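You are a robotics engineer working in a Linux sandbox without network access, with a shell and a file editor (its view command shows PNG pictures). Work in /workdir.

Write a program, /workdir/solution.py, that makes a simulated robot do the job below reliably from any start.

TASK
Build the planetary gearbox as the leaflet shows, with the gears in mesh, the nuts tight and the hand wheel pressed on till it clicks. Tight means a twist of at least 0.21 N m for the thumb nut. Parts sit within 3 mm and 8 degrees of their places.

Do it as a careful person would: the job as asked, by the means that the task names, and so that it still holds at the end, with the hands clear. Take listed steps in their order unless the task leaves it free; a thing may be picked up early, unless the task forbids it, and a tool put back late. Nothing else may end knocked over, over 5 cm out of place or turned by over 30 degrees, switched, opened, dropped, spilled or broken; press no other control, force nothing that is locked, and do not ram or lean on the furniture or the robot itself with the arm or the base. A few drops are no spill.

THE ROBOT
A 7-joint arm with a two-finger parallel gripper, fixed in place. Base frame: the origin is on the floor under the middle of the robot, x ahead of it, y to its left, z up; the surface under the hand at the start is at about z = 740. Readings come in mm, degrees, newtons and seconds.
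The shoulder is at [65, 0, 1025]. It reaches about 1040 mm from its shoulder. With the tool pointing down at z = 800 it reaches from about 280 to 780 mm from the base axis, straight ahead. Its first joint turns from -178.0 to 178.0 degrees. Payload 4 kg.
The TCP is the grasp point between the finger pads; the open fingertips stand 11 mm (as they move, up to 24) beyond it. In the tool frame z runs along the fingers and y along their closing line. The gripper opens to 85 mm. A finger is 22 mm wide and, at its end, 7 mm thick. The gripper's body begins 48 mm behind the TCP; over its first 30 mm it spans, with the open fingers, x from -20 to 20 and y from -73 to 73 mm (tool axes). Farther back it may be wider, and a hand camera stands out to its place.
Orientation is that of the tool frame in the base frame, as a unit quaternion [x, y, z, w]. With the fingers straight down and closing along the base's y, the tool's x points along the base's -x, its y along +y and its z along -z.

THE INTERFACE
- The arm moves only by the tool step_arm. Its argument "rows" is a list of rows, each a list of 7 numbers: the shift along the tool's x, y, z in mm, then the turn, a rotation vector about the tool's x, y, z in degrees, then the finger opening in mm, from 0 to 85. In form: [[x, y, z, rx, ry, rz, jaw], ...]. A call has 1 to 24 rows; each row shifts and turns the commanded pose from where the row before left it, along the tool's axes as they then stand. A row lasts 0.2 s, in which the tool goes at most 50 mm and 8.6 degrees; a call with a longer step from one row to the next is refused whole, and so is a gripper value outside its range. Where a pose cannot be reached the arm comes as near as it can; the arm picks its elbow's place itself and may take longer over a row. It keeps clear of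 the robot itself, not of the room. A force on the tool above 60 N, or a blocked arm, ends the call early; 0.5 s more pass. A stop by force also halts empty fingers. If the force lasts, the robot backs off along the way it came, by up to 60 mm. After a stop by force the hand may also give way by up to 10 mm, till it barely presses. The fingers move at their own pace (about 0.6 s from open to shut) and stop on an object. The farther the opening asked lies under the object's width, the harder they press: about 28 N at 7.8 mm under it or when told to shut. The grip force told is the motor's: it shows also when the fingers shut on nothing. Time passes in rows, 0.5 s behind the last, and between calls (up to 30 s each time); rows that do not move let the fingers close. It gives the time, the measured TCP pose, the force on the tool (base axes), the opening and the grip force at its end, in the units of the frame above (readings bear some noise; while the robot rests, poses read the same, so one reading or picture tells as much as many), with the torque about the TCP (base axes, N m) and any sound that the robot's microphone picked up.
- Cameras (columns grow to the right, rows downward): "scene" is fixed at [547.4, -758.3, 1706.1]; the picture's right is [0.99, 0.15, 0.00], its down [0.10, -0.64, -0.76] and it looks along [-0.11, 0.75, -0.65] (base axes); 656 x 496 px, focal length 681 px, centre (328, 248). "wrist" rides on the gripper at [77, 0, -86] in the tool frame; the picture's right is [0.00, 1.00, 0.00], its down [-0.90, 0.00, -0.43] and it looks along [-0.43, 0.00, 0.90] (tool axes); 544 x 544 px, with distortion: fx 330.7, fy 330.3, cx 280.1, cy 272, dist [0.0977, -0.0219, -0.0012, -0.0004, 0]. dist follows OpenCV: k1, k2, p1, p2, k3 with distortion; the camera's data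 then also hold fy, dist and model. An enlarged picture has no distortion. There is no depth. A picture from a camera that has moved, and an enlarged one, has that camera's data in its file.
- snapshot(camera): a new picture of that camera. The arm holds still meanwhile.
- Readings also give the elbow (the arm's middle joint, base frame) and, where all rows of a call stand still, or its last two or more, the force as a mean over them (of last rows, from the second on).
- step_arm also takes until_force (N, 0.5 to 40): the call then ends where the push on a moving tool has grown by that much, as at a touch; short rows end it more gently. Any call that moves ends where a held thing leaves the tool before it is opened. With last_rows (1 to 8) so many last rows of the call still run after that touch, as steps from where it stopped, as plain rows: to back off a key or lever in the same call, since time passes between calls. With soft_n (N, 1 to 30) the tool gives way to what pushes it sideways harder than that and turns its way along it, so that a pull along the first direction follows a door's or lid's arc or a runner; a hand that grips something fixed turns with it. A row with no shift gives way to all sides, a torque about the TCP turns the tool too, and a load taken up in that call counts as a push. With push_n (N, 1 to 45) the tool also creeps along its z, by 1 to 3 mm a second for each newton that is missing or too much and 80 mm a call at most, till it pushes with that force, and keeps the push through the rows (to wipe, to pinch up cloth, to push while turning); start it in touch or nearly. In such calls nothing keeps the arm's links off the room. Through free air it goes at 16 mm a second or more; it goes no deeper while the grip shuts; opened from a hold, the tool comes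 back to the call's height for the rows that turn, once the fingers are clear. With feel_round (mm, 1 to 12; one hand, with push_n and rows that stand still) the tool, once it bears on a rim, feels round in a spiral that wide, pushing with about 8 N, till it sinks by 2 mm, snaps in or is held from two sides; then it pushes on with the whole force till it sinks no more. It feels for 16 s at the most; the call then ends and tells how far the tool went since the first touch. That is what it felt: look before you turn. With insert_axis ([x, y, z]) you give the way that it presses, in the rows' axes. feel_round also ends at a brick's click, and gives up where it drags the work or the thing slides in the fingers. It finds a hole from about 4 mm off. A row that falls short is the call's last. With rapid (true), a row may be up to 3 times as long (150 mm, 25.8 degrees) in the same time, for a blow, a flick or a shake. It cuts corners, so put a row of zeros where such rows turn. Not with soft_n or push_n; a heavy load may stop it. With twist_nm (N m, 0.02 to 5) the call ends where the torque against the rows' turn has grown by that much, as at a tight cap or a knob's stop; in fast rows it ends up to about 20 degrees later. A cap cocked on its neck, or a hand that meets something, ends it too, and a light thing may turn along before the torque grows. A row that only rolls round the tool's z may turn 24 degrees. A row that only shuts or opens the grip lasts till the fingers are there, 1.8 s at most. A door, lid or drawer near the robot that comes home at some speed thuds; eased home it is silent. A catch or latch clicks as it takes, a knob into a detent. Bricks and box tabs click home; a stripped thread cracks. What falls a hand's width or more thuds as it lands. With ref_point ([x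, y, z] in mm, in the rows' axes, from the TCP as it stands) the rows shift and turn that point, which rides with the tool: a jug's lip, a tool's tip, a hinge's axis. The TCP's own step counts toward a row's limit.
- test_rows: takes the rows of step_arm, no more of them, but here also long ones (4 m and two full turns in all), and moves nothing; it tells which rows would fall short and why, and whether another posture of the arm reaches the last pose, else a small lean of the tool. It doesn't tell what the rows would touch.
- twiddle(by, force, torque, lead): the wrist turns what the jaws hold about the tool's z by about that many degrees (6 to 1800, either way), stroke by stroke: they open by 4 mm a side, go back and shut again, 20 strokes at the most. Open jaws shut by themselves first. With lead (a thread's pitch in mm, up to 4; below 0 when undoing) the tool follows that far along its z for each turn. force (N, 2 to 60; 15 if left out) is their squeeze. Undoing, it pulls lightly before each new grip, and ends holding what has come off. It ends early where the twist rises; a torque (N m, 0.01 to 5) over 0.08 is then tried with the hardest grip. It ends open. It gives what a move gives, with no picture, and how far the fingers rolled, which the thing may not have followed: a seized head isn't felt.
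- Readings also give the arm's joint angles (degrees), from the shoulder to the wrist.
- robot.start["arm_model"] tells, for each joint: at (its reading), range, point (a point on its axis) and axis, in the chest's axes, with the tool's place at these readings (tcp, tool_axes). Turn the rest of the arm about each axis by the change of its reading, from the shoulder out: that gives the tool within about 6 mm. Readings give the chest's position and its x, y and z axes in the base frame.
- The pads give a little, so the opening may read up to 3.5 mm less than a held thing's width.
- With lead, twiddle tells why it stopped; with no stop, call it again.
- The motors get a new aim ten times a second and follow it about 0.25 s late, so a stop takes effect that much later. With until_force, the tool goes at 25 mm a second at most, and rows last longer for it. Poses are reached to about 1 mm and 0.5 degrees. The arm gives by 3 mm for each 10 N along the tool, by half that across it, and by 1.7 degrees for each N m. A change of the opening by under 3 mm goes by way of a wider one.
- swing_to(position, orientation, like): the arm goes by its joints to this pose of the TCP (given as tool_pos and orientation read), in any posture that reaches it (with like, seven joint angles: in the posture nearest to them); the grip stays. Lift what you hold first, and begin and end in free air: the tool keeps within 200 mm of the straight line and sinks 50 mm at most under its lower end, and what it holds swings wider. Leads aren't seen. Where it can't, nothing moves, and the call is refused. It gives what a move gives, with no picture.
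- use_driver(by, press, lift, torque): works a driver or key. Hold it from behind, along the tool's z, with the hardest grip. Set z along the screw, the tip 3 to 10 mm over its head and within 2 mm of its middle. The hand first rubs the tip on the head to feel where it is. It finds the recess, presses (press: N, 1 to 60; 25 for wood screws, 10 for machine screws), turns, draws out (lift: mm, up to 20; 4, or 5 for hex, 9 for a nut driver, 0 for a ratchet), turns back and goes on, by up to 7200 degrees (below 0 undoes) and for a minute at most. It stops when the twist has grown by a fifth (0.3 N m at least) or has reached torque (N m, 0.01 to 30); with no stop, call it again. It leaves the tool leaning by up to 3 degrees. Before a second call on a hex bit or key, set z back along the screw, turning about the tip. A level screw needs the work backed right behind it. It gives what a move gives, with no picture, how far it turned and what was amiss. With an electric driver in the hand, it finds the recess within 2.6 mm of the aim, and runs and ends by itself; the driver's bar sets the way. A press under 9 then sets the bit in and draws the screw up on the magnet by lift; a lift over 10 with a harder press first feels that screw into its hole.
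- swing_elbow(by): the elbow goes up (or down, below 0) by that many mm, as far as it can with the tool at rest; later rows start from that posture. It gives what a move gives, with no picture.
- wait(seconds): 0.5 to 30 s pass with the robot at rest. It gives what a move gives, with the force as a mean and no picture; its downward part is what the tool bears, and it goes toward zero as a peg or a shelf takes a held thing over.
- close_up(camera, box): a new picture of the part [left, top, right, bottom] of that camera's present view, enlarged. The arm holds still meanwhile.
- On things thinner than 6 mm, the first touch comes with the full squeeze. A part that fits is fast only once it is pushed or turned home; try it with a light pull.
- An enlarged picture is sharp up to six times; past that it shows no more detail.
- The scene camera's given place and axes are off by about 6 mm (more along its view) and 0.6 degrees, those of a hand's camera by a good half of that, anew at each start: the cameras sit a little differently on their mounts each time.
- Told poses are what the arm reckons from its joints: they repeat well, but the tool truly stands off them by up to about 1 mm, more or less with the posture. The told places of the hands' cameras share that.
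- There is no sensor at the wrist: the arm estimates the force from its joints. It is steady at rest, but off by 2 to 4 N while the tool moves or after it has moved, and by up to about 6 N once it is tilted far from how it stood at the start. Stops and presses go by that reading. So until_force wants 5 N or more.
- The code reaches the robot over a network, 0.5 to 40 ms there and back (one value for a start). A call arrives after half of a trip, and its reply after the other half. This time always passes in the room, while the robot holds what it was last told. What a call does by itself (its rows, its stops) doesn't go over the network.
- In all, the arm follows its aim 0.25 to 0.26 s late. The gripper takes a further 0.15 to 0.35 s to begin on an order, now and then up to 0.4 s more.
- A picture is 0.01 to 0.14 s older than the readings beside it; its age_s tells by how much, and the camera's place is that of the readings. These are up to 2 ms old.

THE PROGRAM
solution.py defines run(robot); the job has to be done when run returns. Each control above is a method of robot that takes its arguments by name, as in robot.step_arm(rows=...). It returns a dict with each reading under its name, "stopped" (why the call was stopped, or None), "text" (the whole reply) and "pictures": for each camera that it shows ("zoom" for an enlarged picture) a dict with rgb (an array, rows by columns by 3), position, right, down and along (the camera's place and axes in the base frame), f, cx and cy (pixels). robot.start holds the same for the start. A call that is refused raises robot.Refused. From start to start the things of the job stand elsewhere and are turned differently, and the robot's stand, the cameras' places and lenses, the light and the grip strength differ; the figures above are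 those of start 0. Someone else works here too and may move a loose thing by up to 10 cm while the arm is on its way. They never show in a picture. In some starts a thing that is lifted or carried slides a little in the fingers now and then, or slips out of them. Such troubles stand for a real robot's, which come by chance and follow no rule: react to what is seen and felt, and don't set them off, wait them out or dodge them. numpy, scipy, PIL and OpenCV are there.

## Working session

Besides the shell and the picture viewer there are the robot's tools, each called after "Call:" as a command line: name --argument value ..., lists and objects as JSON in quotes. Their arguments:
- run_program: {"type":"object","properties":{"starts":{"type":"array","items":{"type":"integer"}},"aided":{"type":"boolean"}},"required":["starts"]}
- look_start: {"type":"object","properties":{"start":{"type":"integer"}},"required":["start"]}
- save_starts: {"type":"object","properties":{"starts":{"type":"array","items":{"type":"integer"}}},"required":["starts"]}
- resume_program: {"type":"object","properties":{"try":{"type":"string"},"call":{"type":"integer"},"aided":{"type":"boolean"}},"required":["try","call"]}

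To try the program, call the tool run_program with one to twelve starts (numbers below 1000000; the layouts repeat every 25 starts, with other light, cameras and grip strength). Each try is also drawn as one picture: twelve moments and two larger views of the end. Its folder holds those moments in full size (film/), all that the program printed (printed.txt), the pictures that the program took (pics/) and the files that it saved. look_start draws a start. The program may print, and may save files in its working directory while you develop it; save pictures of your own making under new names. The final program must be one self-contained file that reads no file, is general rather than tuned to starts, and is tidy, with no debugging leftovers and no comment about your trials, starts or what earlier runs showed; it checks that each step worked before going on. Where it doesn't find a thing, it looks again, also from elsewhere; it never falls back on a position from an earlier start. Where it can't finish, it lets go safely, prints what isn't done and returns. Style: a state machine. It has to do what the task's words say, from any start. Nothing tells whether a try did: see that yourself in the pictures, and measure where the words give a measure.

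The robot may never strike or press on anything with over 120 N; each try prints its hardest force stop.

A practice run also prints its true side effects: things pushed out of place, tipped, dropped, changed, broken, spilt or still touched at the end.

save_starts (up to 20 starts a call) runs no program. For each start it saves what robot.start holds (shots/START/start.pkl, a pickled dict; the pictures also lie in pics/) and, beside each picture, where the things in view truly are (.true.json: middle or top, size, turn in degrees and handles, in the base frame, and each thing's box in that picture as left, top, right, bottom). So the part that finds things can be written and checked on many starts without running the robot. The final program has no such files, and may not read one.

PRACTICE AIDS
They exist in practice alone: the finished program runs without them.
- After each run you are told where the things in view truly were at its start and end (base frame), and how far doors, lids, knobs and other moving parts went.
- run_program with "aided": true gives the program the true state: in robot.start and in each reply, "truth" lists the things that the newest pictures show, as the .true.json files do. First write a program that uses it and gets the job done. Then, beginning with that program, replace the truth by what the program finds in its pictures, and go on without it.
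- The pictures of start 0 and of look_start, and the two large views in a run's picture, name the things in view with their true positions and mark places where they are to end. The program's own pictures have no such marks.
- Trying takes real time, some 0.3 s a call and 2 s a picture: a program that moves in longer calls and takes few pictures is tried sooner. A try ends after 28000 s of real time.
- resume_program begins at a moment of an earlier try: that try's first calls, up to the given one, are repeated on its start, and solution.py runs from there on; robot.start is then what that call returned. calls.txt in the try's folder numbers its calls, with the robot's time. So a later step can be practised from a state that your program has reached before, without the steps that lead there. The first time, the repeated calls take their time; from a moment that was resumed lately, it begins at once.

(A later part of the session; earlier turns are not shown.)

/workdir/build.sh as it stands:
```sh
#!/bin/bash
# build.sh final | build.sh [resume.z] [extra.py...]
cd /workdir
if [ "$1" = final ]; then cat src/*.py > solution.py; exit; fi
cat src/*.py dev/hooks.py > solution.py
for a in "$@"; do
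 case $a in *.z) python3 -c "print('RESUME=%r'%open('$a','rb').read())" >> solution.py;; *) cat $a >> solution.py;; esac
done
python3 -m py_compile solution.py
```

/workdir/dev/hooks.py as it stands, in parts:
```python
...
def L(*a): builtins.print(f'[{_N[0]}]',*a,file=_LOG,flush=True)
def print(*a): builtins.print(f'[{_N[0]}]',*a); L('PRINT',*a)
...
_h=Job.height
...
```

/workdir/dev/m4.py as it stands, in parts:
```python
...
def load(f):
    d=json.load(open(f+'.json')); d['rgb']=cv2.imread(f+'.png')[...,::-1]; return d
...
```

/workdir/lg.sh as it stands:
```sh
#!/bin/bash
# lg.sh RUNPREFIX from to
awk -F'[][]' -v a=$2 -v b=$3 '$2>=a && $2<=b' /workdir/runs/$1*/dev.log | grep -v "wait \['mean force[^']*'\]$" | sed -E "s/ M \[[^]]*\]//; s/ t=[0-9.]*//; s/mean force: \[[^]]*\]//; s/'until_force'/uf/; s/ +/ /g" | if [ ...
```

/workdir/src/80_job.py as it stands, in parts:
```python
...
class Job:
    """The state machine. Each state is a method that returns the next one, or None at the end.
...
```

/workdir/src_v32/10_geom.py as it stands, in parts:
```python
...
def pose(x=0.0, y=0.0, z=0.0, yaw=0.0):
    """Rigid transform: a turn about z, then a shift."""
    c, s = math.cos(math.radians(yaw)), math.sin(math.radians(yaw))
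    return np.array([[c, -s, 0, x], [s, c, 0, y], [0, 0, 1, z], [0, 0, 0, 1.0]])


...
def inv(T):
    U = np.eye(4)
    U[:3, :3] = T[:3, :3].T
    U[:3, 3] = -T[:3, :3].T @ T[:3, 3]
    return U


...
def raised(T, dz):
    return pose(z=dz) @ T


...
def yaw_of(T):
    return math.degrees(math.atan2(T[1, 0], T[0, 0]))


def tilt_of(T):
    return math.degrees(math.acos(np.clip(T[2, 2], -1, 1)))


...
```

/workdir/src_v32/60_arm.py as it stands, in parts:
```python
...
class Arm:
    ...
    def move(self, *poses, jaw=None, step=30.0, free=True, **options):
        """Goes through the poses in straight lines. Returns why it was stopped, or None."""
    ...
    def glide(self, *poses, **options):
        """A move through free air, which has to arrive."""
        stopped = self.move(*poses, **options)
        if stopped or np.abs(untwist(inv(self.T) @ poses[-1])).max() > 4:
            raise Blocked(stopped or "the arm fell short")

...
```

```bash
cd /workdir && cat dev/n1.py; cat dev/hooks.py; ./lg.sh 034 530 640 | grep -v WRING | head -130
```

```text
import re,sys,glob,numpy as np
for run in sorted(glob.glob(f'runs/{sys.argv[1]}*')):
    L=open(run+'/dev.log').read().split('\n'); out=[]
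    for i,l in enumerate(L):
        if re.search(r"STATE insert .*nut",l):
            lz=list(map(float,re.search(r'load \[(.*?)\]',L[i+1])[1].split())); 
            mv=next(x for x in L[i:] if ' mv' in x); p=eval(re.search(r't=\S+ (\[.*?\])',mv)[1]); ff=re.search(r' w \S+ (\S+)',mv)[1]
            tw=[]
            for x in L[i+2:]:
                if 'STATE check' in x: break
                if 'twiddle' in x: tw.append(x)
            if not tw: continue
            e=eval(re.search(r't=\S+ (\[.*?\])',tw[-1])[1]); tq=re.search(r"'torque': ([\d.]+)",tw[-1])[1]
            out.append(f"h{p[2]-lz[2]-806.5:.1f} end{e[2]-806.5-lz[2]:.1f} dxy{np.hypot(e[0]-p[0],e[1]-p[1]):.1f} T{tq}")
    m=[l for l in L if ' mount ' in l][0]; th=eval(m[m.index('[(')-0:]); 
    print(run[-3:],ff,' | '.join(out),len(th),[t for t in th if t[3]<0.5])

# ================= DEV HOOKS (not in the final program)
import pickle, time, sys, builtins
np.set_printoptions(precision=2,suppress=True,linewidth=200)
_LOG=open('dev.log','w'); _N=[0]; _J=[None]; _V=[0]; _T0=time.time()
def L(*a): builtins.print(f'[{_N[0]}]',*a,file=_LOG,flush=True)
def print(*a): builtins.print(f'[{_N[0]}]',*a); L('PRINT',*a)
class _R:
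    def __init__(s,r): s.r=r; s.start=r.start; s.Refused=r.Refused
    def __getattr__(s,n):
        f=getattr(s.r,n)
        def g(**k):
            _N[0]+=1
            try: r=f(**k)
            except s.Refused as e: L('REFUSED',n,e); raise
            if n in('snapshot','close_up'):
                s.truth=r.get('truth')
            elif n not in('wait','test_rows'):
                o={a:b for a,b in k.items() if a not in('rows','position','orientation','like')}
                known=('clock','tool_pos','orientation','wrist_force','torque','width','finger_force','joint angles','elbow','chest','joints allow')
                extra=[l for l in r['text'].split('\n') if not l.startswith(known)]
                ex=' | '.join(extra).replace("the force on the tool changed by as much as was asked; the commanded pose now lies on the row's line, as far along as the tool got",'TOUCH')
                L(' ',n if n!='step_arm' else f"mv{len(k['rows'])}",o or '',f"t={r['clock']}",r['tool_pos'],'F',r['wrist_force'],'M',r['torque'],'w',r['width'],r['finger_force'],'q',[round(x) for x in r['joint angles']],ex)
            elif n=='wait':
                extra=[l for l in r['text'].split('\n') if not l.startswith(('clock','tool_pos','orientation','wrist_force','torque','width','finger_force','joint angles','elbow','chest','joints allow'))]
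                if extra: L('  wait',extra)
            return r
        return g
_view=Eye.view
def _v(self,pic):
    v=_view(self,pic); v.n=_N[0]
    meta={k:x for k,x in pic.items() if k!='rgb'}
    pickle.dump(dict(meta=meta,png=cv2.imencode('.png',v.rgb)[1],mount=self.mount,tool=v.tool,w=self.arm.width,truth=getattr(self.robot,'truth',None)),open(f'v{v.n:04d}.pkl','wb'))
    return v
Eye.view=_v
_refine=refine
def refine(views,shape,T,sigma=LEVEL,**o):
    U,q=_refine(views,shape,T,sigma,**o); v=views[0]; fn=sys._getframe(1).f_code.co_name
    if not v.dist.any() and hasattr(v,'n') and fn not in('find_held','<listcomp>','find_fallen'):
        name=next((p.name for p in PARTS if p.shape is shape),'plate')
        L('   fit',fn,name,f'q={q:.2f}',U[:3,3],f'yaw {yaw_of(U):.2f} tilt {tilt_of(U):.2f}','d',untwist(inv(T)@U))
        with open('fits.pkl','ab') as f: pickle.dump((v.n,fn,name,T,U,q),f)
    return U,q
_h=Job.height
def _height(self):
    h=_h(self)
    if h<10 and getattr(self,'_n',0)!=_N[0]:
        self._n=_N[0]; L('   offset',(inv(self.arm.T)@self.target)[:3,3]-self.load.T[:3,3],'aim',untwist(inv(self.arm.T)@self.arm.aim)[:3])
    return h
Job.height=_height
def _dump(job):
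    ids={id(p):('P',i) for i,p in enumerate(PARTS)}; ids[id(job.robot)]=('R',0)
    ids.update({id(c):('C',c.__name__) for c in globals().values() if isinstance(c,type) and c.__module__==Job.__module__})
    def flat(o,memo):
        if id(o) in ids: return ('@',)+ids[id(o)]
        if isinstance(o,(list,tuple)): return type(o)(flat(x,memo) for x in o)
        if isinstance(o,Shape): return ('@','B',0)
        if id(type(o)) in ids:
            if id(o) not in memo:
                memo[id(o)]=d={'@cls':type(o).__name__}; d.update({k:flat(x,memo) for k,x in vars(o).items()})
                if isinstance(o,View): d.update(rgb=None,_slopes=None,_fields={})
                if isinstance(o,Arm): d.update(reply=None)
            return memo[id(o)]
        return o
    return flat(job,{})
def _load(d,robot):
    memo={}
    def up(o):
        if isinstance(o,tuple) and len(o)==3 and isinstance(o[0],str) and o[0]=='@':
            return PARTS[o[2]] if o[1]=='P' else robot if o[1]=='R' else None
        if isinstance(o,(list,tuple)): return type(o)(up(x) for x in o)
        if isinstance(o,dict) and '@cls' in o:
            if id(o) not in memo:
                memo[id(o)]=x=object.__new__(globals()[o['@cls']]); vars(x).update({k:up(y) for k,y in o.items() if k!='@cls'})
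            return memo[id(o)]
        return o
    job=up(d)
    if job.bench and job.bench.boards:
        sh,B,_=leaflet_board(*job.bench.plan.leaflet(job.bench.plate)); job.bench.boards=[(sh,B)]
    return job
STOP=lambda job,state: False
RESUME=None
def run(robot):
    import zlib
    robot=_R(robot)
    if RESUME:
        n,name,d=pickle.loads(zlib.decompress(RESUME)); job=_load(d,robot); job.arm.read(robot.r.wait(seconds=0.5)); _N[0]=n+1; state=getattr(job,name)
        for k,x in vars(Job.__new__(Job)).items(): vars(job).setdefault(k,x)
    else:
        job=Job(robot); state=job.survey
    _J[0]=job
    while state is not None:
        st=job.step
        L('STATE',state.__name__,(job.steps.index(st),st.part.name) if st else '',f'real {time.time()-_T0:.0f}')
        if state.__name__ in('choose','grasp','carry','aim','screw','press','look_round','seek','set_down'):
            open(f's{_N[0]:04d}_{state.__name__}.z','wb').write(zlib.compress(pickle.dumps((_N[0],state.__name__,_dump(job)))))
        if state.__name__=='insert': L('   load',untwist(job.load.T@pose(yaw=-yaw_of(DOWN@job.load.T))@DOWN),'target',untwist(inv(job.bench.plate@st.seat)@job.target))
        if state.__name__=='grasp' and not job.thing.standing(): L('   THING',job.thing.middle(),round(tilt_of(job.thing.T)),[(t['centre'],t['tilt']) for t in getattr(robot,'truth',None) or [] if t['name']==st.part.name])
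        if STOP(job,state): break
        prev=state; state=job.advance(state) if hasattr(job,'advance') else state()
        if prev.__name__=='take_stock' and job.bench: L('   mount',untwist(job.eye.mount),'plate',untwist(job.bench.plate),[(t.part.name,*np.round(t.T[:2,3]).astype(int).tolist(),round(t.quality,2)) for t in job.bench.loose])
        if prev.__name__=='accept': L('   seated',untwist(inv(job.bench.plate@st.seat)@job.thing.T))
    if state is None: job.finish()
_grip=Pilot.grip
def _g(self,thing):
    t=time.time(); g=_grip(self,thing)
    if g is None or not g.fits or time.time()-t>1.5: L('   grip',f'{time.time()-t:.1f}s',*(() if g is None else ('w',g.width,g.opening,'rest',g.tilt,'askew',round(tilt_of(g.tool@DOWN)),'fits',g.fits,self.arm.coordinates(thing.T@g.tool).round())))
    return g
Pilot.grip=_g
_ff=find_fallen
def find_fallen(views,paints,part,spot,reach,others):
    t=time.time(); th=_ff(views,paints,part,spot,reach,others)
    L('   FALLEN',[v.n for v in views],spot.round().tolist(),f'q={th.quality:.2f}',th.middle(),round(tilt_of(th.T)),f'{time.time()-t:.0f}s',[(t['centre'],t['tilt']) for t in getattr(_J[0].robot,'truth',None) or [] if t['name']==part.name])
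    with open('fits.pkl','ab') as f:
        for v in views: pickle.dump((v.n,'fallen',part.name,th.T,th.T,th.quality),f)
    return th
_fh=find_held
def find_held(view,paint,load):
    th=_fh(view,paint,load); L('   held',load.part.name,f'q={th.quality:.2f}',th.T[:3,3]-load.T[:3,3],untwist(th.T@inv(load.T))[3:])
    with open('fits.pkl','ab') as f: pickle.dump((view.n,'look_at_load',load.part.name,view.tool@load.T,view.tool@th.T,th.quality),f)
    return th
Step.fastened=False
_wr=Arm.wring
def _w(self,*a):
    t=_wr(self,*a); L('   WRING',a,f'{t:.3f}'); return t
Arm.wring=_w
[530] fit find_seat plate q=0.92 [452.84 382.77 739.98] yaw 44.82 tilt 0.00 d [ 0.02 0.02 -0.17 0. 0. -0.03]
[531] mv2 [523.3, 364.0, 856.2] F [1.5, 0.0, -0.9] w 27.2 36.9 
[531] STATE insert (14, 'thumb nut') real 547
[531] load [-0.98 -0.25 25.13 0.09 -0.28 -0. ] target [ 0. 0. 0. 0. 0. 140.38]
[532] mv11 {uf: 9} [523.1, 363.3, 839.0] F [0.2, 0.1, 0.4] w 27.2 36.8 stopped in row 10: TOUCH
[532] offset [-0.24 0.73 7.38] aim [-0.13 0.77 0. ]
[532] STATE screw (14, 'thumb nut') real 548
[533] twiddle {'by': 900, 'torque': 0.15, 'lead': 1.25} [524.5, 362.5, 834.5] F [-0.7, -0.4, -1.4] w 40.9 0.1 | fingers rolled: 900.0 | strokes: 6
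[534] mv18 [525.2, 361.8, 835.3] F [-0.3, -2.1, -1.0] w 40.9 0.1 
[535] twiddle {'by': 900, 'torque': 0.15, 'lead': 1.25} [524.1, 362.0, 831.6] F [-0.3, -0.9, -1.1] w 41.2 0.0 | fingers rolled: 900.0 | strokes: 6
[536] mv22 [523.8, 362.6, 831.1] F [-0.3, -0.1, -0.1] w 41.2 0.0 
[537] twiddle {'by': 900, 'torque': 0.15, 'lead': 1.25} [523.7, 362.7, 830.9] F [0.7, -2.7, -1.7] w 40.9 0.0 | fingers rolled: 366.0 | strokes: 4 | stopped: the twist at the wrist rose to the torque asked for
[537] STATE tighten (14, 'thumb nut') real 697
[538] mv10 [523.3, 362.1, 830.9] F [-1.5, -0.2, -0.8] w 40.9 0.0 
[539] mv2 [523.3, 362.2, 831.1] F [0.6, 0.5, 0.1] w 27.7 43.6 
[540] mv1 [523.3, 362.4, 830.7] F [-1.5, -0.8, -0.4] w 27.2 42.5 
[541] mv1 [523.5, 362.5, 830.9] F [0.9, -1.2, 0.4] w 36.1 0.0 
[542] mv2 [523.5, 362.5, 830.9] F [0.9, -0.9, 1.7] w 27.2 42.5 
[543] mv1 [523.4, 362.4, 830.7] F [-0.8, 0.1, 0.4] w 26.9 42.9 
[544] mv1 [523.4, 362.4, 830.8] F [0.6, -1.1, -0.6] w 36.1 0.0 
[545] mv2 [523.5, 362.4, 831.0] F [1.6, -1.0, -1.3] w 27.2 43.0 
[546] mv1 [523.5, 362.5, 830.8] F [1.3, 0.9, -1.0] w 26.9 42.5 
[547] mv1 [523.5, 362.3, 830.9] F [0.3, -1.5, 0.8] w 36.1 0.1 
[548] mv2 [523.5, 362.4, 831.0] F [-0.2, -1.2, 0.9] w 27.2 42.3 
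[549] mv1 [523.6, 362.5, 830.9] F [-0.4, -0.4, 1.3] w 27.2 42.7 
[550] mv1 [523.7, 362.5, 830.9] F [-1.0, -1.5, -0.2] w 36.1 0.0 
[551] mv2 [523.7, 362.6, 831.0] F [-1.0, -2.0, 0.3] w 27.2 42.8 
[552] mv1 [523.7, 362.6, 830.9] F [-0.4, 0.1, -0.9] w 27.2 42.9 
[553] mv1 [523.7, 362.4, 831.0] F [1.3, 0.4, -2.0] w 36.1 0.1 
[554] mv2 [523.7, 362.5, 830.9] F [1.6, 0.5, -1.4] w 36.1 0.0 
[555] mv3 [523.9, 362.5, 861.0] F [-0.3, 0.6, -0.5] w 36.1 0.1 
[555] STATE check (14, 'thumb nut') real 714
[556] mv1 [523.9, 362.4, 867.3] F [0.4, -0.1, -2.5] w 36.1 0.1 
[557] mv1 [503.6, 360.5, 867.0] F [-0.4, -0.8, -1.0] w 85.1 0.0 
[559] fit refit thumb nut q=0.91 [524.24 363.73 806.78] yaw 125.03 tilt 0.00 d [-0.04 0.04 0.29 0. 0. -0.17]
[559] STATE accept (14, 'thumb nut') real 716
[559] seated [ -0.1 0.33 0.29 0. 0. 140.21]
[559] STATE choose (14, 'thumb nut') real 716
[559] STATE locate (13, 'thumb nut') real 717
[560] mv12 [735.8, 302.3, 868.5] F [-0.7, 0.6, -1.5] w 85.1 0.2 
[563] fit measure thumb nut q=0.94 [786.29 324.74 740. ] yaw -1.55 tilt 0.00 d [0.07 0.11 0. 0. 0. 2.62]
[563] STATE grasp (13, 'thumb nut') real 719
[563] grip 0.9s w 27.5 43.5 rest 0 askew 16 fits False [791. 24. 769. 4. 16. 1.]
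[564] mv5 [782.4, 322.1, 793.0] F [1.3, -0.9, 0.5] w 43.7 0.0 
[566] fit measure thumb nut q=0.91 [786. 324.62 740. ] yaw -3.16 tilt 0.00 d [ 0.12 -0.12 0. 0. 0. -1.61]
[567] mv1 [782.1, 322.7, 784.7] F [1.0, -0.5, -1.4] w 43.7 0.1 
[568] mv4 {uf: 8} [782.1, 322.4, 768.3] F [-0.3, 1.1, 1.1] w 43.7 0.1 
[569] mv2 [782.1, 322.4, 768.2] F [0.6, 0.6, 1.1] w 28.0 39.6 
[570] mv2 [782.3, 322.4, 781.7] F [2.4, 0.2, -0.7] w 28.0 40.2 
[570] STATE set_down (13, 'thumb nut') real 725
[571] mv10 [658.9, 267.4, 808.6] F [1.1, -0.5, -0.2] w 28.0 39.7 
[573] held thumb nut q=0.89 [ 0.34 -0.4 -1.01] [0.56 0.24 2.83]
[574] mv1 [658.8, 268.1, 803.3] F [-0.1, 0.8, 0.0] w 28.0 39.7 
[575] mv21 {uf: 7} [659.7, 267.4, 768.1] F [0.9, -1.1, 1.2] w 28.0 39.9 stopped in row 21: TOUCH
[576] mv2 [659.7, 267.4, 768.0] F [1.6, -0.9, 1.2] w 36.7 0.0 
[577] mv3 [660.0, 267.5, 798.0] F [0.2, -0.4, -1.3] w 36.7 0.0 
[577] STATE locate (13, 'thumb nut') real 732
[578] mv2 [659.7, 266.5, 869.7] F [0.3, 1.2, -1.1] w 36.7 0.1 
[579] mv5 [631.1, 254.7, 867.1] F [0.4, 0.0, 0.4] w 85.1 0.1 
[582] fit measure thumb nut q=0.92 [663.97 269.96 740. ] yaw -1.76 tilt 0.00 d [0.01 0.07 0. 0. 0. 0.5 ]
[582] STATE grasp (13, 'thumb nut') real 735
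[583] mv4 [664.8, 269.9, 790.5] F [0.5, -0.7, -0.4] w 43.7 0.1 
[585] fit measure thumb nut q=0.87 [663.55 269.88 740. ] yaw 1.59 tilt 0.00 d [-0.02 -0.08 0. 0. 0. 3.34]
[586] mv1 [664.1, 270.0, 781.7] F [-2.0, -2.8, 0.1] w 43.7 0.1 
[587] mv4 {uf: 8} [663.7, 269.9, 766.2] F [-1.5, -0.2, 0.5] w 43.7 0.0 
[588] mv2 [663.7, 269.9, 766.1] F [-0.2, 0.1, 0.3] w 28.0 38.5 
[589] mv2 [664.1, 269.8, 778.8] F [0.6, -2.1, -1.3] w 28.0 39.2 
[589] STATE carry (13, 'thumb nut') real 739
[590] mv23 [586.4, 355.1, 853.5] F [0.3, -0.9, 1.0] w 17.6 0.1 stopped in row 12: the held thing left the tool; the commanded pose is now the measured one
[590] PRINT thumb nut: slipped from the fingers
[590] STATE open_hand (13, 'thumb nut') real 741
[591] mv2 [585.9, 354.7, 850.7] F [0.5, -2.0, -0.5] w 36.7 0.0 
[592] mv3 [586.1, 354.7, 880.7] F [0.8, -0.9, 0.1] w 36.7 0.0 
[592] STATE look_round (13, 'thumb nut') real 742
[593] mv8 [576.6, 348.0, 977.9] F [0.4, -0.3, -0.9] w 85.1 0.0 
[595] STATE locate (13, 'thumb nut') real 744
[596] mv5 [592.4, 281.9, 868.0] F [0.4, -1.3, -0.2] w 85.1 0.2 
[599] fit measure thumb nut q=0.28 [617.96 299.64 740. ] yaw -1.14 tilt 0.00 d [-0.04 -0.02 0. 0. 0. 0.1 ]
[599] PRINT thumb nut: not seen standing there
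[599] STATE seek (13, 'thumb nut') real 747
[600] mv15 [629.7, 278.2, 878.2] F [1.0, -1.7, -3.1] w 85.1 0.1 
[603] mv15 [640.1, 311.6, 878.2] F [1.0, -0.7, -0.3] w 85.1 0.1 
[606] mv15 [606.4, 321.9, 878.4] F [2.1, -0.9, 0.3] w 85.1 0.1 
[608] FALLEN [602, 605, 608] [618.0, 300.0, 750.0] q=0.66 [619.33 305.89 754.23] 90 9s [([400.0, 330.0, 813.0], 0), ([619.0, 305.0, 754.0], 90), ([524.0, 363.0, 813.0], 0)]
[608] STATE grasp (13, 'thumb nut') real 761
[608] THING [619.33 305.89 754.23] 90 [([400.0, 330.0, 813.0], 0), ([619.0, 305.0, 754.0], 90), ([524.0, 363.0, 813.0], 0)]
[608] grip 0.3s w 27.5 43.5 rest 0 askew 44 fits False [626. 27. 767. 57. 25. 39.]
[609] mv15 [617.4, 285.3, 805.3] F [3.3, -0.6, 0.9] w 43.1 0.0 
[611] fit measure thumb nut q=0.74 [619.64 312.22 754.27] yaw -95.81 tilt 90.31 d [ 0. -0.05 0.13 -0.21 -0. 0. ]
[612] mv1 [616.4, 283.7, 797.1] F [3.0, -1.3, 2.5] w 43.1 0.1 
[613] mv7 {uf: 8} [616.8, 284.3, 767.5] F [4.5, -1.8, 2.4] w 43.1 0.0 
[614] mv2 [616.7, 284.3, 767.5] F [2.8, -0.9, 1.9] w 27.2 37.9 
[615] mv3 [616.0, 284.4, 779.2] F [1.9, -1.4, 0.2] w 27.2 38.0 
[615] STATE set_down (13, 'thumb nut') real 768
[616] mv23 [619.7, 285.6, 813.5] F [3.4, -1.9, -1.3] w 17.1 0.0 stopped in row 8: the held thing left the tool; the commanded pose is now the measured one
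[616] PRINT thumb nut: slipped from the fingers
[616] STATE open_hand (13, 'thumb nut') real 771
[617] mv2 [619.8, 285.6, 813.4] F [3.0, -2.0, 0.2] w 36.4 0.2 
[618] mv4 [619.6, 285.3, 843.6] F [2.6, -3.6, -0.3] w 36.4 0.1 
[618] STATE look_round (13, 'thumb nut') real 772
[619] mv1 [619.4, 285.7, 868.9] F [2.8, -3.4, -0.2] w 36.1 0.2 
[620] mv14 [594.3, 289.4, 975.8] F [1.7, -1.4, -0.7] w 85.1 0.0 
[622] STATE locate (13, 'thumb nut') real 776
[623] mv5 [633.9, 309.7, 867.7] F [0.6, -1.3, -0.2] w 85.1 0.0 
[626] fit measure thumb nut q=0.50 [665.61 327.05 740. ] yaw -9.73 tilt 0.00 d [ 0.03 -0.08 0. 0. 0. -3.64]
[626] PRINT thumb nut: not seen standing there
[626] STATE seek (13, 'thumb nut') real 778
[627] mv15 [677.6, 305.0, 878.3] F [-0.1, -1.5, -0.3] w 85.1 0.0 
[630] mv15 [677.5, 333.5, 879.2] F [0.4, -0.7, -0.2] w 85.1 0.0 
[633] mv15 [653.6, 348.9, 877.5] F [0.7, -0.4, -0.7] w 84.8 0.1 
[635] FALLEN [629, 632, 635] [666.0, 327.0, 750.0] q=0.67 [665.23 326.58 747.58] 180 7s [([400.0, 330.0, 813.0], 0), ([665.0, 326.0, 747.0], 180), ([524.0, 363.0, 813.0], 0)]
[635] STATE grasp (13, 'thumb nut') real 792
[635] THING [665.23 326.58 747.58] 180 [([400.0, 330.0, 813.0], 0), ([665.0, 326.0, 747.0], 180), ([524.0, 363.0, 813.0], 0)]
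[635] grip 4.4s w 27.5 43.5 rest 90 askew 132 fits False [674. 28. 765. 7. 47. 6.]
[636] mv15 [654.8, 319.1, 791.5] F [4.6, 1.8, -0.3] w 44.0 0.1 
[638] fit measure thumb nut q=0.96 [664.66 326.35 754.48] yaw 160.95 tilt 179.64 d [-0.13 0.23 -0. -0.02 0. 3.58]
[639] mv2 [652.8, 319.6, 783.7] F [3.9, 2.6, 0.5] w 44.0 0.0 
[640] mv4 {uf: 8} [652.6, 320.7, 765.0] F [1.1, 0.9, -0.3] w 44.0 0.1 
```

```bash
cd /workdir; for r in runs/0{18,25,26,27,28,29,31,32,33,34}_*; do grep -H "stuck\|freely\|off the middle\|not recogn\|not seen on\|not fast\|shifted" $r/printed.txt; done | sed 's/runs.//; s/.printed.txt//' | awk '{print}' | cut -c1-120; sed -n 1,110p src/70_bench.py
```

```text
018_start101:[478] thumb nut: not seen on its seat
025_start129:[217] planet gear: stuck above its seat
025_start133:[122] planet bush: not seen on its seat
025_start133:[155] planet bush: not seen on its seat
025_start133:[182] planet bush: stuck above its seat
025_start133:[190] planet bush: stuck above its seat
025_start133:[217] planet bush: stuck above its seat
025_start133:[225] planet bush: stuck above its seat
025_start133:[252] planet bush: stuck above its seat
025_start133:[260] planet bush: stuck above its seat
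025_start133:[287] planet bush: stuck above its seat
025_start133:[295] planet bush: stuck above its seat
025_start133:[324] planet bush: stuck above its seat
025_start133:[332] planet bush: stuck above its seat
026_start152:[444] spacer: stuck above its seat
026_start152:[564] thumb nut: not recognised in the fingers
026_start159:[759] thumb nut: stuck above its seat
026_start160:[186] ring gear: not recognised in the fingers
029_start14:thumb nut: stuck above its seat
029_start14:thumb nut: stuck above its seat
029_start20:thumb nut: stuck above its seat
029_start20:thumb nut: off the middle of the fingers
029_start23:thumb nut: stuck above its seat
031_start23:[608] thumb nut: stuck above its seat
032_start14:[468] thumb nut: stuck above its seat
032_start183:[221] ring gear: stuck above its seat
033_start237:thumb nut: stuck above its seat
033_start243:planet bush: stuck above its seat
033_start243:thumb nut: still turns freely
033_start243:thumb nut: not fast
033_start243:thumb nut: stuck above its seat
033_start243:thumb nut: stuck above its seat
033_start243:thumb nut: stuck above its seat
033_start243:thumb nut: stuck above its seat
033_start243:thumb nut: stuck above its seat
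034_start243:[500] thumb nut: stuck above its seat
034_start243:[507] thumb nut: stuck above its seat


# ---------------------------------------------------------------- the work place


class Step:
    """One part to fit: its seat in the plate's frame, and how far above that it meets its pin or stud."""

    def __init__(self, part, radius, angle, z, entry):
        self.part, self.depth = part, entry - z
        self.seat = pose(yaw=angle) @ pose(radius, 0, z)
        self.fastened = self.done = False


def leaflet_steps():
    return [Step(CARRIER, 0, 0, CARRIER_SEAT, 34),
            *(Step(BUSH, PIN_CIRCLE, angle, GEAR_SEAT, 50) for angle in PINS),
            Step(RING, 0, 60, GEAR_SEAT, STUD_TOP),
            *(Step(PLANET, PIN_CIRCLE, angle, GEAR_SEAT, 51) for angle in PINS),
            Step(SUN, 0, 15, GEAR_SEAT, 37),
            *(Step(SPACER, STUD_CIRCLE, angle, 37.5, STUD_TOP) for angle in STUDS),
            Step(BRIDGE, 0, 60, 57.5, STUD_TOP),
            *(Step(NUT, STUD_CIRCLE, angle, 66.5, STUD_TOP) for angle in STUDS),
            Step(WHEEL, 0, 0, 77.8, 88)]


class Bench:
    """What is known of the table and the things on it."""

    def __init__(self, plan, tint, plate):
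        self.plan, self.tint, self.plate = plan, tint, plate
        self.loose, self.fitted = [], []
        self.boards, self.board_points = [], np.zeros((0, 3))
        foot = plan.leaflet(plate)
        if foot is not None:
            *board, self.board_points = leaflet_board(*foot)
            self.boards = [tuple(board)]

    def built(self, but=None):
        """(shape, pose) of the plate and the parts already on it."""
        return [(PLATE, self.plate)] + [thing.body() for thing in self.fitted if thing is not but]

    def obstacles(self, but=None):
        deck = np.array(list(itertools.product(range(-96, 97, 12), range(-96, 97, 12), [PLATE_TOP - 2])))
        things = [thing.points() for thing in self.loose + self.fitted if thing is not but]
        return np.concatenate([self.board_points, apply(self.plate, np.r_[PLATE.skin, deck]), *things])

    def off_plate(self, spot):
        """How far a spot lies outside the plate's edge."""
        return float(np.abs(apply(inv(self.plate), spot)[:2]).max()) - 100

    def in_the_open(self, spot):
        """Whether a spot is on the table and not under the leaflet."""
        return self.plan.bears(spot) and not len(near(self.board_points, spot, 14))

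    def credible(self, thing):
        """Whether a fallen thing's fit is to be believed. Small ones tell less, grey ones on the grey plate least."""
        if thing.part.paint == "grey":
            needed = 0.48 if self.off_plate(thing.middle()) > 0 else 0.55
        else:
            needed = 0.33 if thing.part.shape.radius > 10 else 0.39
        return thing.quality > needed and self.plan.bears(thing.middle())

    def nooks(self, paint, spot):
        """Leads that cover the plate, where a dropped part is easily overlooked; the nearest to a spot first."""
        quarters = apply(self.plate, around([[50, 50, PLATE_TOP]], 4))
        return [(paint, at) for at in sorted(quarters, key=lambda at: np.linalg.norm(at - spot))]

    def masks(self, view):
        """A picture's colour masks, with the grey one cleared of the floor and of thin fringes."""
        masks = paints(view, self.tint)
        masks["grey"] = grown(grown(masks["grey"] & self.plan.top_in(view, masks["wood"]), -1), 1)
        return masks

    def accounted_for(self, view, paint):
        """Mask of where known things may show a paint in a picture; any of them has some grey about it."""
        alike = [thing.body() for thing in self.loose + self.fitted if paint in (thing.part.paint, "grey")]
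        return covered(view, self.boards + alike + [(PLATE, self.plate)] * (paint == "grey"), 4)

    def traces(self, view, paint):
        """Per pixel, how much it looks like a thing of this paint that is not yet known (0 to 1)."""
        mask = self.masks(view)[paint] & ~covered(view, self.boards, 0)
        return (mask * np.where(self.accounted_for(view, paint), 0.5, 1)).astype(np.float32)

    def strangers(self, view):
        """(paint, spot) of the patches on the table that no known thing accounts for."""
        masks, found = self.masks(view), []
        for paint in sorted({part.paint for part in PARTS}):
            area = (200 if paint == "grey" else 70, 12000)
            spots = blobs(view, masks[paint] & ~self.accounted_for(view, paint), area)
            found += [(paint, spot) for spot, _ in spots if self.in_the_open(spot)]
        return found

    def update(self, view):
        """Brings the list of loose things in line with a picture; returns those that it shows."""
        masks = self.masks(view)
        seen = spot_things(view, masks, self.built() + self.boards)
        seen = [thing for thing in seen if self.in_the_open(thing.middle())]

        def gone(old):
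            if any(old.part is new.part and apart(old.T, new.T) < 15 + old.part.shape.radius for new in seen):
                return True
            points = old.points()
            if not view.unblocked(points, self.boards).all() or unit(view.T[:3, 3] - old.middle())[2] < 0.6:
                return False
            column, row = np.round(view.project(points)).astype(int).T
            return masks[old.part.paint][row, column].mean() < 0.08

        self.loose = [old for old in self.loose if not gone(old)] + seen
        return seen
```

```bash
cd /workdir && cat > dev/x13.py <<'EOF'

def _exp(self):
    arm=self.arm
    goal=self.target@inv(self.load.T)
    L('GOAL',goal[:3,3],yaw_of(goal))
    for dx,dy in [(0,0),(1,0),(-1,0),(0,1),(0,-1),(0,0),(1.6,0),(-1.6,0),(0,1.6),(0,-1.6),(2,2),(-2,-2),(0,0)]:
        g=pose(dx,dy)@goal
        arm.glide(raised(g,26)); arm.glide(raised(g,24.5))
        L('ABOVE',(dx,dy),arm.T[:3,3]-goal[:3,3])
        arm.move(raised(g,-2),step=2.5,until_force=9,free=False)
        L('RESULT',(dx,dy),arm.T[:3,3]-goal[:3,3])
        if _h(self)>11:
            arm.move(arm.aim,arm.aim,push_n=10,feel_round=3)
            L('FELT',(dx,dy),arm.T[:3,3]-goal[:3,3],tilt_of(inv(goal)@arm.T))
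        arm.move(raised(arm.aim,24-_h(self)),step=5,free=False)
    return None
Job.insert=_exp
_exp.__name__='exp'
Job.finish=lambda self: None
EOF
./build.sh runs/034_start243/s0494_aim.z dev/x13.py && ls runs/034_start243 | grep -v "^v0\|^s0" ; sed -n 490,497p runs/034_start243/calls.txt | cut -c1-150
```

```text
calls.txt
dev.log
film
film.png
fits.pkl
pics
printed.txt
solution.py
490 896.2 s step_arm
491 897.8 s step_arm
492 898.9 s step_arm
493 905.0 s step_arm
494 908.7 s step_arm
495 910.5 s wait
496 910.5 s close_up
497 911.0 s close_up
```

Call:
resume_program --try "034_start243" --call 494

```text
start 243: the program ran to its end; ended at 1027 s after 64 calls; force stops 0; side effects: gb nut is still touched; picture: runs/035_start243/film.png
truly, at the start (base frame, mm): planet carrier middle [192.0, 531.0, 759.0], turned 146.0 degrees; ring gear middle [373.0, 629.0, 748.0], turned -121.0 degrees; sun gear middle [251.0, 808.0, 773.0], turned 110.0 degrees; bearing bridge middle [618.0, 277.0, 744.0], turned 118.0 degrees; planet gear middle [178.0, 408.0, 755.0], turned -79.0 degrees; planet bush middle [698.0, 68.0, 755.0], turned 66.0 degrees; spacer middle [579.0, 18.0, 750.0], turned -163.0 degrees; planet gear middle [132.0, 804.0, 755.0], turned 104.0 degrees; planet bush middle [547.0, 497.0, 755.0], turned 115.0 degrees; spacer middle [507.0, 191.0, 750.0], turned 104.0 degrees; planet gear middle [8.0, 653.0, 755.0], turned -34.0 degrees; planet bush middle [748.0, 214.0, 755.0], turned 126.0 degrees; spacer middle [411.0, 169.0, 750.0], turned -22.0 degrees; thumb nut middle [481.0, 118.0, 747.0], turned -167.0 degrees; thumb nut middle [786.0, 324.0, 747.0], turned 148.0 degrees; thumb nut middle [632.0, 65.0, 747.0], turned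 -35.0 degrees
truly, at the end (base frame, mm): planet carrier middle [444.0, 384.0, 771.0], turned 75.0 degrees; ring gear middle [450.0, 392.0, 769.0], turned -165.0 degrees; sun gear middle [453.0, 382.0, 795.0], turned 122.0 degrees; bearing bridge middle [448.0, 400.0, 802.0], turned -165.0 degrees; planet gear middle [462.0, 348.0, 776.0], turned -76.0 degrees; planet bush middle [462.0, 348.0, 776.0], turned 136.0 degrees; spacer middle [524.0, 363.0, 787.0], turned -100.0 degrees; planet gear middle [478.0, 409.0, 776.0], turned 44.0 degrees; planet bush middle [478.0, 408.0, 776.0], turned 114.0 degrees; planet gear middle [418.0, 392.0, 776.0], turned -137.0 degrees; planet bush middle [418.0, 392.0, 776.0], turned 110.0 degrees; spacer middle [401.0, 330.0, 787.0], turned 2.0 degrees; thumb nut middle [400.0, 330.0, 813.0], turned -180.0 degrees; thumb nut middle [786.0, 324.0, 747.0], turned 148.0 degrees; thumb nut middle [524.0, 361.0, 834.0], turned 109.0 degrees; hand wheel middle [787.0, 43.0, 749.0], turned 86.0 degrees
```

```bash
cd /workdir && ./lg.sh 035 0 9999 | grep -E "GOAL|RESULT|FELT|feel_round|load|held|fit" | cut -c1-420; grep feel_round runs/035*/dev.log | cut -c1-600 | head -3
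```

```text
[497] held thumb nut q=0.93 [ 0.45 -0.3 -1.06] [ 0.86 0.47 -0.15]
[498] fit find_seat plate q=0.93 [452.79 382.8 739.94] yaw 44.82 tilt 0.00 d [-0.12 0.2 0.01 0. 0. -0.06]
[499] GOAL [524.38 363.24 832.32] 154.91415703281294
[502] RESULT (0, 0) [-0.08 0.26 12.98]
[503] mv2 {'push_n': 10, 'feel_round': 3} [524.0, 362.5, 840.0] F [-0.5, 1.0, -0.1] w 27.2 35.7 | the tool went since the first touch: [-0.4, -0.8, -5.2] | stopped in row 2: it sank and bears again, or is held from two sides; the commanded pose is now the meas
[503] FELT (0, 0) [-0.38 -0.74 7.68] 0.41208495491800134
[507] RESULT (1, 0) [ 0.42 0.16 13.48]
[508] mv2 {'push_n': 10, 'feel_round': 3} [523.9, 362.5, 839.8] F [0.5, 0.0, 0.1] w 27.2 35.8 | the tool went since the first touch: [-1.3, -0.9, -5.8] | stopped in row 2: it sank and bears again, or is held from two sides; the commanded pose is now the measur
[508] FELT (1, 0) [-0.48 -0.74 7.48] 0.16244147290520197
[512] RESULT (-1, 0) [-0.38 -0.84 7.68]
[516] RESULT (0, 1) [ 0.32 1.56 14.28]
[517] mv2 {'push_n': 10, 'feel_round': 3} [524.0, 362.6, 839.8] F [1.0, -0.4, 0.1] w 27.2 35.5 | the tool went since the first touch: [-0.9, -2.1, -6.8] | stopped in row 2: it sank and bears again, or is held from two sides; the commanded pose is now the measu
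[517] FELT (0, 1) [-0.38 -0.64 7.48] 0.5101155461130701
[521] RESULT (0, -1) [-0.38 -0.74 7.58]
[525] RESULT (0, 0) [-0.28 -0.64 7.68]
[529] RESULT (1.6, 0) [ 2.12 0.26 14.38]
[530] mv2 {'push_n': 10, 'feel_round': 3} [523.6, 362.9, 840.0] F [1.2, -1.1, 2.3] w 27.2 35.8 | the tool went since the first touch: [-3.1, -0.8, -6.6] | stopped in row 2: it sank and bears again, or is held from two sides; the commanded pose is now the measu
[530] FELT (1.6, 0) [-0.78 -0.34 7.68] 0.729142640216677
[534] RESULT (-1.6, 0) [-0.88 -0.44 7.68]
[538] RESULT (0, 1.6) [ 0.42 2.16 14.28]
[539] mv2 {'push_n': 10, 'feel_round': 3} [523.7, 362.8, 840.2] F [1.0, 1.9, 0.8] w 27.2 35.1 | the tool went since the first touch: [-1.4, -2.7, -6.7] | stopped in row 2: it sank and bears again, or is held from two sides; the commanded pose is now the measur
[539] FELT (0, 1.6) [-0.68 -0.44 7.88] 0.33668903894936547
[543] RESULT (0, -1.6) [-0.68 -0.44 7.38]
[547] RESULT (2, 2) [ 3.02 2.46 13.98]
[548] mv2 {'push_n': 10, 'feel_round': 3} [523.2, 362.7, 840.1] F [-0.5, -1.6, 0.3] w 27.2 35.1 | the tool went since the first touch: [-4.2, -3.0, -6.6] | stopped in row 2: it sank and bears again, or is held from two sides; the commanded pose is now the meas
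[548] FELT (2, 2) [-1.18 -0.54 7.78] 0.7157214296388609
[552] RESULT (-2, -2) [-1.08 -0.54 7.58]
[556] RESULT (0, 0) [-0.48 -0.04 12.28]
[557] mv2 {'push_n': 10, 'feel_round': 3} [523.3, 363.0, 837.7] F [-3.5, 1.0, 7.6] w 26.9 34.3 | the tool went since the first touch: [-0.1, 0.1, -2.2]
[557] FELT (0, 0) [-1.08 -0.24 5.38] 0.5847042023060643
[503]   mv2 {'push_n': 10, 'feel_round': 3} t=921.1 [524.0, 362.5, 840.0] F [-0.5, 1.0, -0.1] M [-0.1, -0.05, -0.07] w 27.2 35.7 q [21, 53, -35, 71, 31, 64, 97] mean force: [-2.37, -2.6, 4.99] | the tool went since the first touch: [-0.4, -0.8, -5.2] | stopped in row 2: it sank and bears again, or is held from two sides; the commanded pose is now the measured one
[508]   mv2 {'push_n': 10, 'feel_round': 3} t=928.8 [523.9, 362.5, 839.8] F [0.5, 0.0, 0.1] M [0.09, 0.04, 0.09] w 27.2 35.8 q [21, 53, -35, 72, 31, 64, 96] mean force: [-1.5, -1.4, 5.75] | the tool went since the first touch: [-1.3, -0.9, -5.8] | stopped in row 2: it sank and bears again, or is held from two sides; the commanded pose is now the measured one
[517]   mv2 {'push_n': 10, 'feel_round': 3} t=944.4 [524.0, 362.6, 839.8] F [1.0, -0.4, 0.1] M [0.22, 0.08, 0.05] w 27.2 35.5 q [22, 53, -34, 71, 31, 64, 97] mean force: [-1.65, -1.4, 7.25] | the tool went since the first touch: [-0.9, -2.1, -6.8] | stopped in row 2: it sank and bears again, or is held from two sides; the commanded pose is now the measured one
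```

```bash
cd /workdir; grep -n twiddle runs/033_start243/calls.txt; awk '$1>=445 && $1<=475' runs/033_start243/calls.txt | tr '\n' ';'; cat runs/033_start243/printed.txt
```

```text
460:460 770.9 s twiddle
463:463 842.6 s twiddle
465:465 878.3 s twiddle
604:604 1044.0 s twiddle
605:605 1046.1 s twiddle
606:606 1048.1 s twiddle
607:607 1050.1 s twiddle
633:633 1106.9 s twiddle
860:860 1552.2 s twiddle
862:862 1618.7 s twiddle
864:864 1654.8 s twiddle
445 687.8 s snapshot;446 688.2 s close_up;447 690.4 s step_arm;448 691.6 s wait;449 691.7 s close_up;450 692.6 s step_arm;451 693.9 s step_arm;452 695.2 s step_arm;453 696.4 s step_arm;454 701.1 s step_arm;455 702.3 s wait;456 702.3 s close_up;457 703.4 s close_up;458 704.5 s step_arm;459 707.0 s step_arm;460 770.9 s twiddle;461 776.2 s step_arm;462 778.0 s step_arm;463 842.6 s twiddle;464 848.0 s step_arm;465 878.3 s twiddle;466 880.4 s step_arm;467 882.1 s step_arm;468 882.8 s step_arm;469 884.0 s step_arm;470 885.5 s step_arm;471 886.2 s step_arm;472 887.7 s step_arm;473 889.0 s step_arm;474 889.8 s step_arm;475 890.9 s step_arm;planet bush: stuck above its seat
thumb nut: still turns freely
thumb nut: not fast
thumb nut: stuck above its seat
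thumb nut: stuck above its seat
thumb nut: stuck above its seat
thumb nut: stuck above its seat
thumb nut: slipped from the fingers
thumb nut: not in sight
thumb nut: stuck above its seat
thumb nut: not in sight
thumb nut: not in sight
thumb nut: not in sight
thumb nut: not in sight
not done: thumb nut, hand wheel
```

```bash
cd /workdir && cat > solution.py <<'EOF'
def run(robot):
    print(robot.start["text"])
    print(robot.snapshot(camera="wrist")["text"])
    print(robot.step_arm(rows=[[0,0,0,0,0,0,0]]*2)["text"])
    print(robot.snapshot(camera="wrist")["text"])
    print(robot.snapshot(camera="scene")["text"])
EOF
```

```text
(no output)
```

Call:
resume_program --try "033_start243" --call 604

```text
start 243: the program ran to its end; ended at 1045 s after 4 calls; force stops 0; side effects: gb nut is still touched; picture: runs/036_start243/film.png
truly, at the start (base frame, mm): planet carrier middle [192.0, 531.0, 759.0], turned 146.0 degrees; ring gear middle [373.0, 629.0, 748.0], turned -121.0 degrees; sun gear middle [251.0, 808.0, 773.0], turned 110.0 degrees; bearing bridge middle [618.0, 277.0, 744.0], turned 118.0 degrees; planet gear middle [178.0, 408.0, 755.0], turned -79.0 degrees; planet bush middle [698.0, 68.0, 755.0], turned 66.0 degrees; spacer middle [579.0, 18.0, 750.0], turned -163.0 degrees; planet gear middle [132.0, 804.0, 755.0], turned 104.0 degrees; planet bush middle [547.0, 497.0, 755.0], turned 115.0 degrees; spacer middle [507.0, 191.0, 750.0], turned 104.0 degrees; planet gear middle [8.0, 653.0, 755.0], turned -34.0 degrees; planet bush middle [748.0, 214.0, 755.0], turned 126.0 degrees; spacer middle [411.0, 169.0, 750.0], turned -22.0 degrees; thumb nut middle [481.0, 118.0, 747.0], turned -167.0 degrees; thumb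 nut middle [786.0, 324.0, 747.0], turned 148.0 degrees; thumb nut middle [632.0, 65.0, 747.0], turned -35.0 degrees
truly, at the end (base frame, mm): planet carrier middle [444.0, 384.0, 771.0], turned 74.0 degrees; ring gear middle [450.0, 392.0, 769.0], turned -165.0 degrees; sun gear middle [453.0, 382.0, 795.0], turned 147.0 degrees; bearing bridge middle [448.0, 400.0, 802.0], turned -165.0 degrees; planet gear middle [462.0, 348.0, 776.0], turned -75.0 degrees; planet bush middle [462.0, 347.0, 776.0], turned 130.0 degrees; spacer middle [524.0, 363.0, 787.0], turned -90.0 degrees; planet gear middle [478.0, 408.0, 776.0], turned 47.0 degrees; planet bush middle [478.0, 407.0, 776.0], turned 107.0 degrees; spacer middle [433.0, 454.0, 787.0], turned 93.0 degrees; planet gear middle [418.0, 392.0, 776.0], turned -133.0 degrees; planet bush middle [418.0, 392.0, 776.0], turned 116.0 degrees; spacer middle [400.0, 330.0, 787.0], turned 0.0 degrees; thumb nut middle [400.0, 330.0, 813.0], turned -155.0 degrees; thumb nut middle [786.0, 324.0, 747.0], turned 148.0 degrees; thumb nut middle [632.0, 65.0, 747.0], turned -35.0 degrees
clock: 1044.0
tool_pos: [401.5, 330.7, 844.5]
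orientation: [0.488, 0.873, -0.008, -0.012]
wrist_force: [1.5, -0.5, -0.3]
mean force: [1.44, -0.49, -0.1]
torque: [0.24, 0.17, 0.01]
width: 0.0
finger_force: 34.2
joint angles: [23.7, 40.7, -31.6, 94.9, 24.0, 52.7, 57.5]
elbow: [312.0, 103.0, 1346.0]
chest position: [-0.0, 0.2, 1024.6]
chest axes: [[1.0, 0.0, 0.0], [0.0, 1.0, 0.0], [0.0, 0.0, 1.0]]
fingers rolled: 0.0
strokes: 0
stopped: the jaws are shut, and hold nothing
taken
clock: 1045.0
tool_pos: [401.6, 330.7, 844.5]
orientation: [0.488, 0.873, -0.008, -0.012]
wrist_force: [1.5, -0.9, 0.1]
mean force: [1.42, -0.81, 0.04]
torque: [0.28, 0.18, 0.0]
width: 0.0
finger_force: 35.2
joint angles: [23.7, 40.7, -31.6, 94.9, 24.0, 52.7, 57.5]
elbow: [312.0, 103.0, 1346.0]
joints allow a turn about the tool's z of: [310.0, -150.0]
chest position: [-0.0, 0.2, 1024.6]
chest axes: [[1.0, 0.0, 0.0], [0.0, 1.0, 0.0], [0.0, 0.0, 1.0]]
taken
taken
```

```bash
cd /workdir && cp final_033.py solution.py; cat runs/036*/printed.txt | grep -v "^chest\|^elbow"; ls runs/036*/pics | tail -4
```

```text
clock: 1044.0
tool_pos: [401.5, 330.7, 844.5]
orientation: [0.488, 0.873, -0.008, -0.012]
wrist_force: [1.5, -0.5, -0.3]
mean force: [1.44, -0.49, -0.1]
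torque: [0.24, 0.17, 0.01]
width: 0.0
finger_force: 34.2
joint angles: [23.7, 40.7, -31.6, 94.9, 24.0, 52.7, 57.5]
fingers rolled: 0.0
strokes: 0
stopped: the jaws are shut, and hold nothing
taken
clock: 1045.0
tool_pos: [401.6, 330.7, 844.5]
orientation: [0.488, 0.873, -0.008, -0.012]
wrist_force: [1.5, -0.9, 0.1]
mean force: [1.42, -0.81, 0.04]
torque: [0.28, 0.18, 0.0]
width: 0.0
finger_force: 35.2
joint angles: [23.7, 40.7, -31.6, 94.9, 24.0, 52.7, 57.5]
joints allow a turn about the tool's z of: [310.0, -150.0]
taken
taken
661_wrist.json
661_wrist.png
662_scene.json
662_scene.png
```

```bash
cd /workdir; cat > solution.py <<'EOF'
def run(robot):
    print(robot.start["text"])
    print(robot.wait(seconds=1)["text"])
    print(robot.step_arm(rows=[[0,0,0,0,0,0,41]]*2)["text"])
    print(robot.snapshot(camera="wrist")["text"])
EOF
```

```text
(no output)
```

Call:
resume_program --try "033_start243" --call 465

```text
start 243: the program ran to its end; ended at 881 s after 3 calls; force stops 0; side effects: none; picture: runs/037_start243/film.png
truly, at the start (base frame, mm): planet carrier middle [192.0, 531.0, 759.0], turned 146.0 degrees; ring gear middle [373.0, 629.0, 748.0], turned -121.0 degrees; sun gear middle [251.0, 808.0, 773.0], turned 110.0 degrees; bearing bridge middle [618.0, 277.0, 744.0], turned 118.0 degrees; planet gear middle [178.0, 408.0, 755.0], turned -79.0 degrees; planet bush middle [698.0, 68.0, 755.0], turned 66.0 degrees; spacer middle [579.0, 18.0, 750.0], turned -163.0 degrees; planet gear middle [132.0, 804.0, 755.0], turned 104.0 degrees; planet bush middle [547.0, 497.0, 755.0], turned 115.0 degrees; spacer middle [507.0, 191.0, 750.0], turned 104.0 degrees; planet gear middle [8.0, 653.0, 755.0], turned -34.0 degrees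; planet bush middle [748.0, 214.0, 755.0], turned 126.0 degrees; spacer middle [411.0, 169.0, 750.0], turned -22.0 degrees; thumb nut middle [481.0, 118.0, 747.0], turned -167.0 degrees; thumb nut middle [786.0, 324.0, 747.0], turned 148.0 degrees; thumb nut middle [632.0, 65.0, 747.0], turned -35.0 degrees
truly, at the end (base frame, mm): planet carrier middle [444.0, 384.0, 771.0], turned 74.0 degrees; ring gear middle [450.0, 392.0, 769.0], turned -165.0 degrees; sun gear middle [453.0, 382.0, 795.0], turned 147.0 degrees; bearing bridge middle [448.0, 400.0, 802.0], turned -165.0 degrees; planet gear middle [462.0, 348.0, 776.0], turned -75.0 degrees; planet bush middle [462.0, 347.0, 776.0], turned 130.0 degrees; spacer middle [524.0, 363.0, 787.0], turned -90.0 degrees; planet gear middle [478.0, 408.0, 776.0], turned 47.0 degrees; planet bush middle [478.0, 407.0, 776.0], turned 107.0 degrees; planet gear middle [418.0, 392.0, 776.0], turned -133.0 degrees; planet bush middle [418.0, 392.0, 776.0], turned 116.0 degrees; spacer middle [400.0, 330.0, 787.0], turned -1.0 degrees; thumb nut middle [400.0, 330.0, 813.0], turned -155.0 degrees; thumb nut middle [786.0, 324.0, 747.0], turned 148.0 degrees; thumb nut middle [632.0, 65.0, 747.0], turned -35.0 degrees; hand wheel middle [787.0, 43.0, 749.0], turned 86.0 degrees
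clock: 878.3
tool_pos: [400.9, 329.7, 841.2]
orientation: [0.985, -0.172, -0.014, 0.007]
wrist_force: [1.7, -1.4, 0.0]
mean force: [1.97, -1.91, 0.19]
torque: [0.23, 0.1, -0.09]
width: 41.2
finger_force: 0.1
joint angles: [48.3, 36.5, 7.6, 96.2, -7.1, 49.3, -57.2]
elbow: [231.0, 184.0, 1363.0]
chest position: [-0.0, 0.2, 1024.6]
chest axes: [[1.0, 0.0, 0.0], [0.0, 1.0, 0.0], [0.0, 0.0, 1.0]]
fingers rolled: 350.0
strokes: 4
stopped: the twist at the wrist rose to the torque asked for
clock: 879.8
tool_pos: [400.9, 329.7, 841.2]
orientation: [0.985, -0.172, -0.014, 0.007]
wrist_force: [0.6, -2.6, 0.3]
mean force: [1.19, -2.14, 0.03]
torque: [0.43, -0.06, -0.08]
width: 41.2
finger_force: 0.0
joint angles: [48.3, 36.5, 7.6, 96.2, -7.1, 49.3, -57.2]
elbow: [231.0, 184.0, 1363.0]
chest position: [-0.0, 0.2, 1024.6]
chest axes: [[1.0, 0.0, 0.0], [0.0, 1.0, 0.0], [0.0, 0.0, 1.0]]
clock: 880.7
tool_pos: [400.9, 329.7, 841.2]
orientation: [0.985, -0.172, -0.013, 0.007]
wrist_force: [0.8, -2.4, 0.4]
mean force: [0.77, -2.52, 0.29]
torque: [0.4, -0.02, -0.08]
width: 41.2
finger_force: 0.0
joint angles: [48.3, 36.5, 7.6, 96.2, -7.1, 49.3, -57.2]
elbow: [231.0, 184.0, 1363.0]
joints allow a turn about the tool's z of: [160.0, -290.0]
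chest position: [-0.0, 0.2, 1024.6]
chest axes: [[1.0, 0.0, 0.0], [0.0, 1.0, 0.0], [0.0, 0.0, 1.0]]
taken
```

```bash
cd /workdir && cp final_033.py solution.py; cat runs/037*/printed.txt | grep -v "^chest\|^elbow"; ls runs/037*/pics | tail -4
```

```text
clock: 878.3
tool_pos: [400.9, 329.7, 841.2]
orientation: [0.985, -0.172, -0.014, 0.007]
wrist_force: [1.7, -1.4, 0.0]
mean force: [1.97, -1.91, 0.19]
torque: [0.23, 0.1, -0.09]
width: 41.2
finger_force: 0.1
joint angles: [48.3, 36.5, 7.6, 96.2, -7.1, 49.3, -57.2]
fingers rolled: 350.0
strokes: 4
stopped: the twist at the wrist rose to the torque asked for
clock: 879.8
tool_pos: [400.9, 329.7, 841.2]
orientation: [0.985, -0.172, -0.014, 0.007]
wrist_force: [0.6, -2.6, 0.3]
mean force: [1.19, -2.14, 0.03]
torque: [0.43, -0.06, -0.08]
width: 41.2
finger_force: 0.0
joint angles: [48.3, 36.5, 7.6, 96.2, -7.1, 49.3, -57.2]
clock: 880.7
tool_pos: [400.9, 329.7, 841.2]
orientation: [0.985, -0.172, -0.013, 0.007]
wrist_force: [0.8, -2.4, 0.4]
mean force: [0.77, -2.52, 0.29]
torque: [0.4, -0.02, -0.08]
width: 41.2
finger_force: 0.0
joint angles: [48.3, 36.5, 7.6, 96.2, -7.1, 49.3, -57.2]
joints allow a turn about the tool's z of: [160.0, -290.0]
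taken
518_wrist.json
518_wrist.png
```

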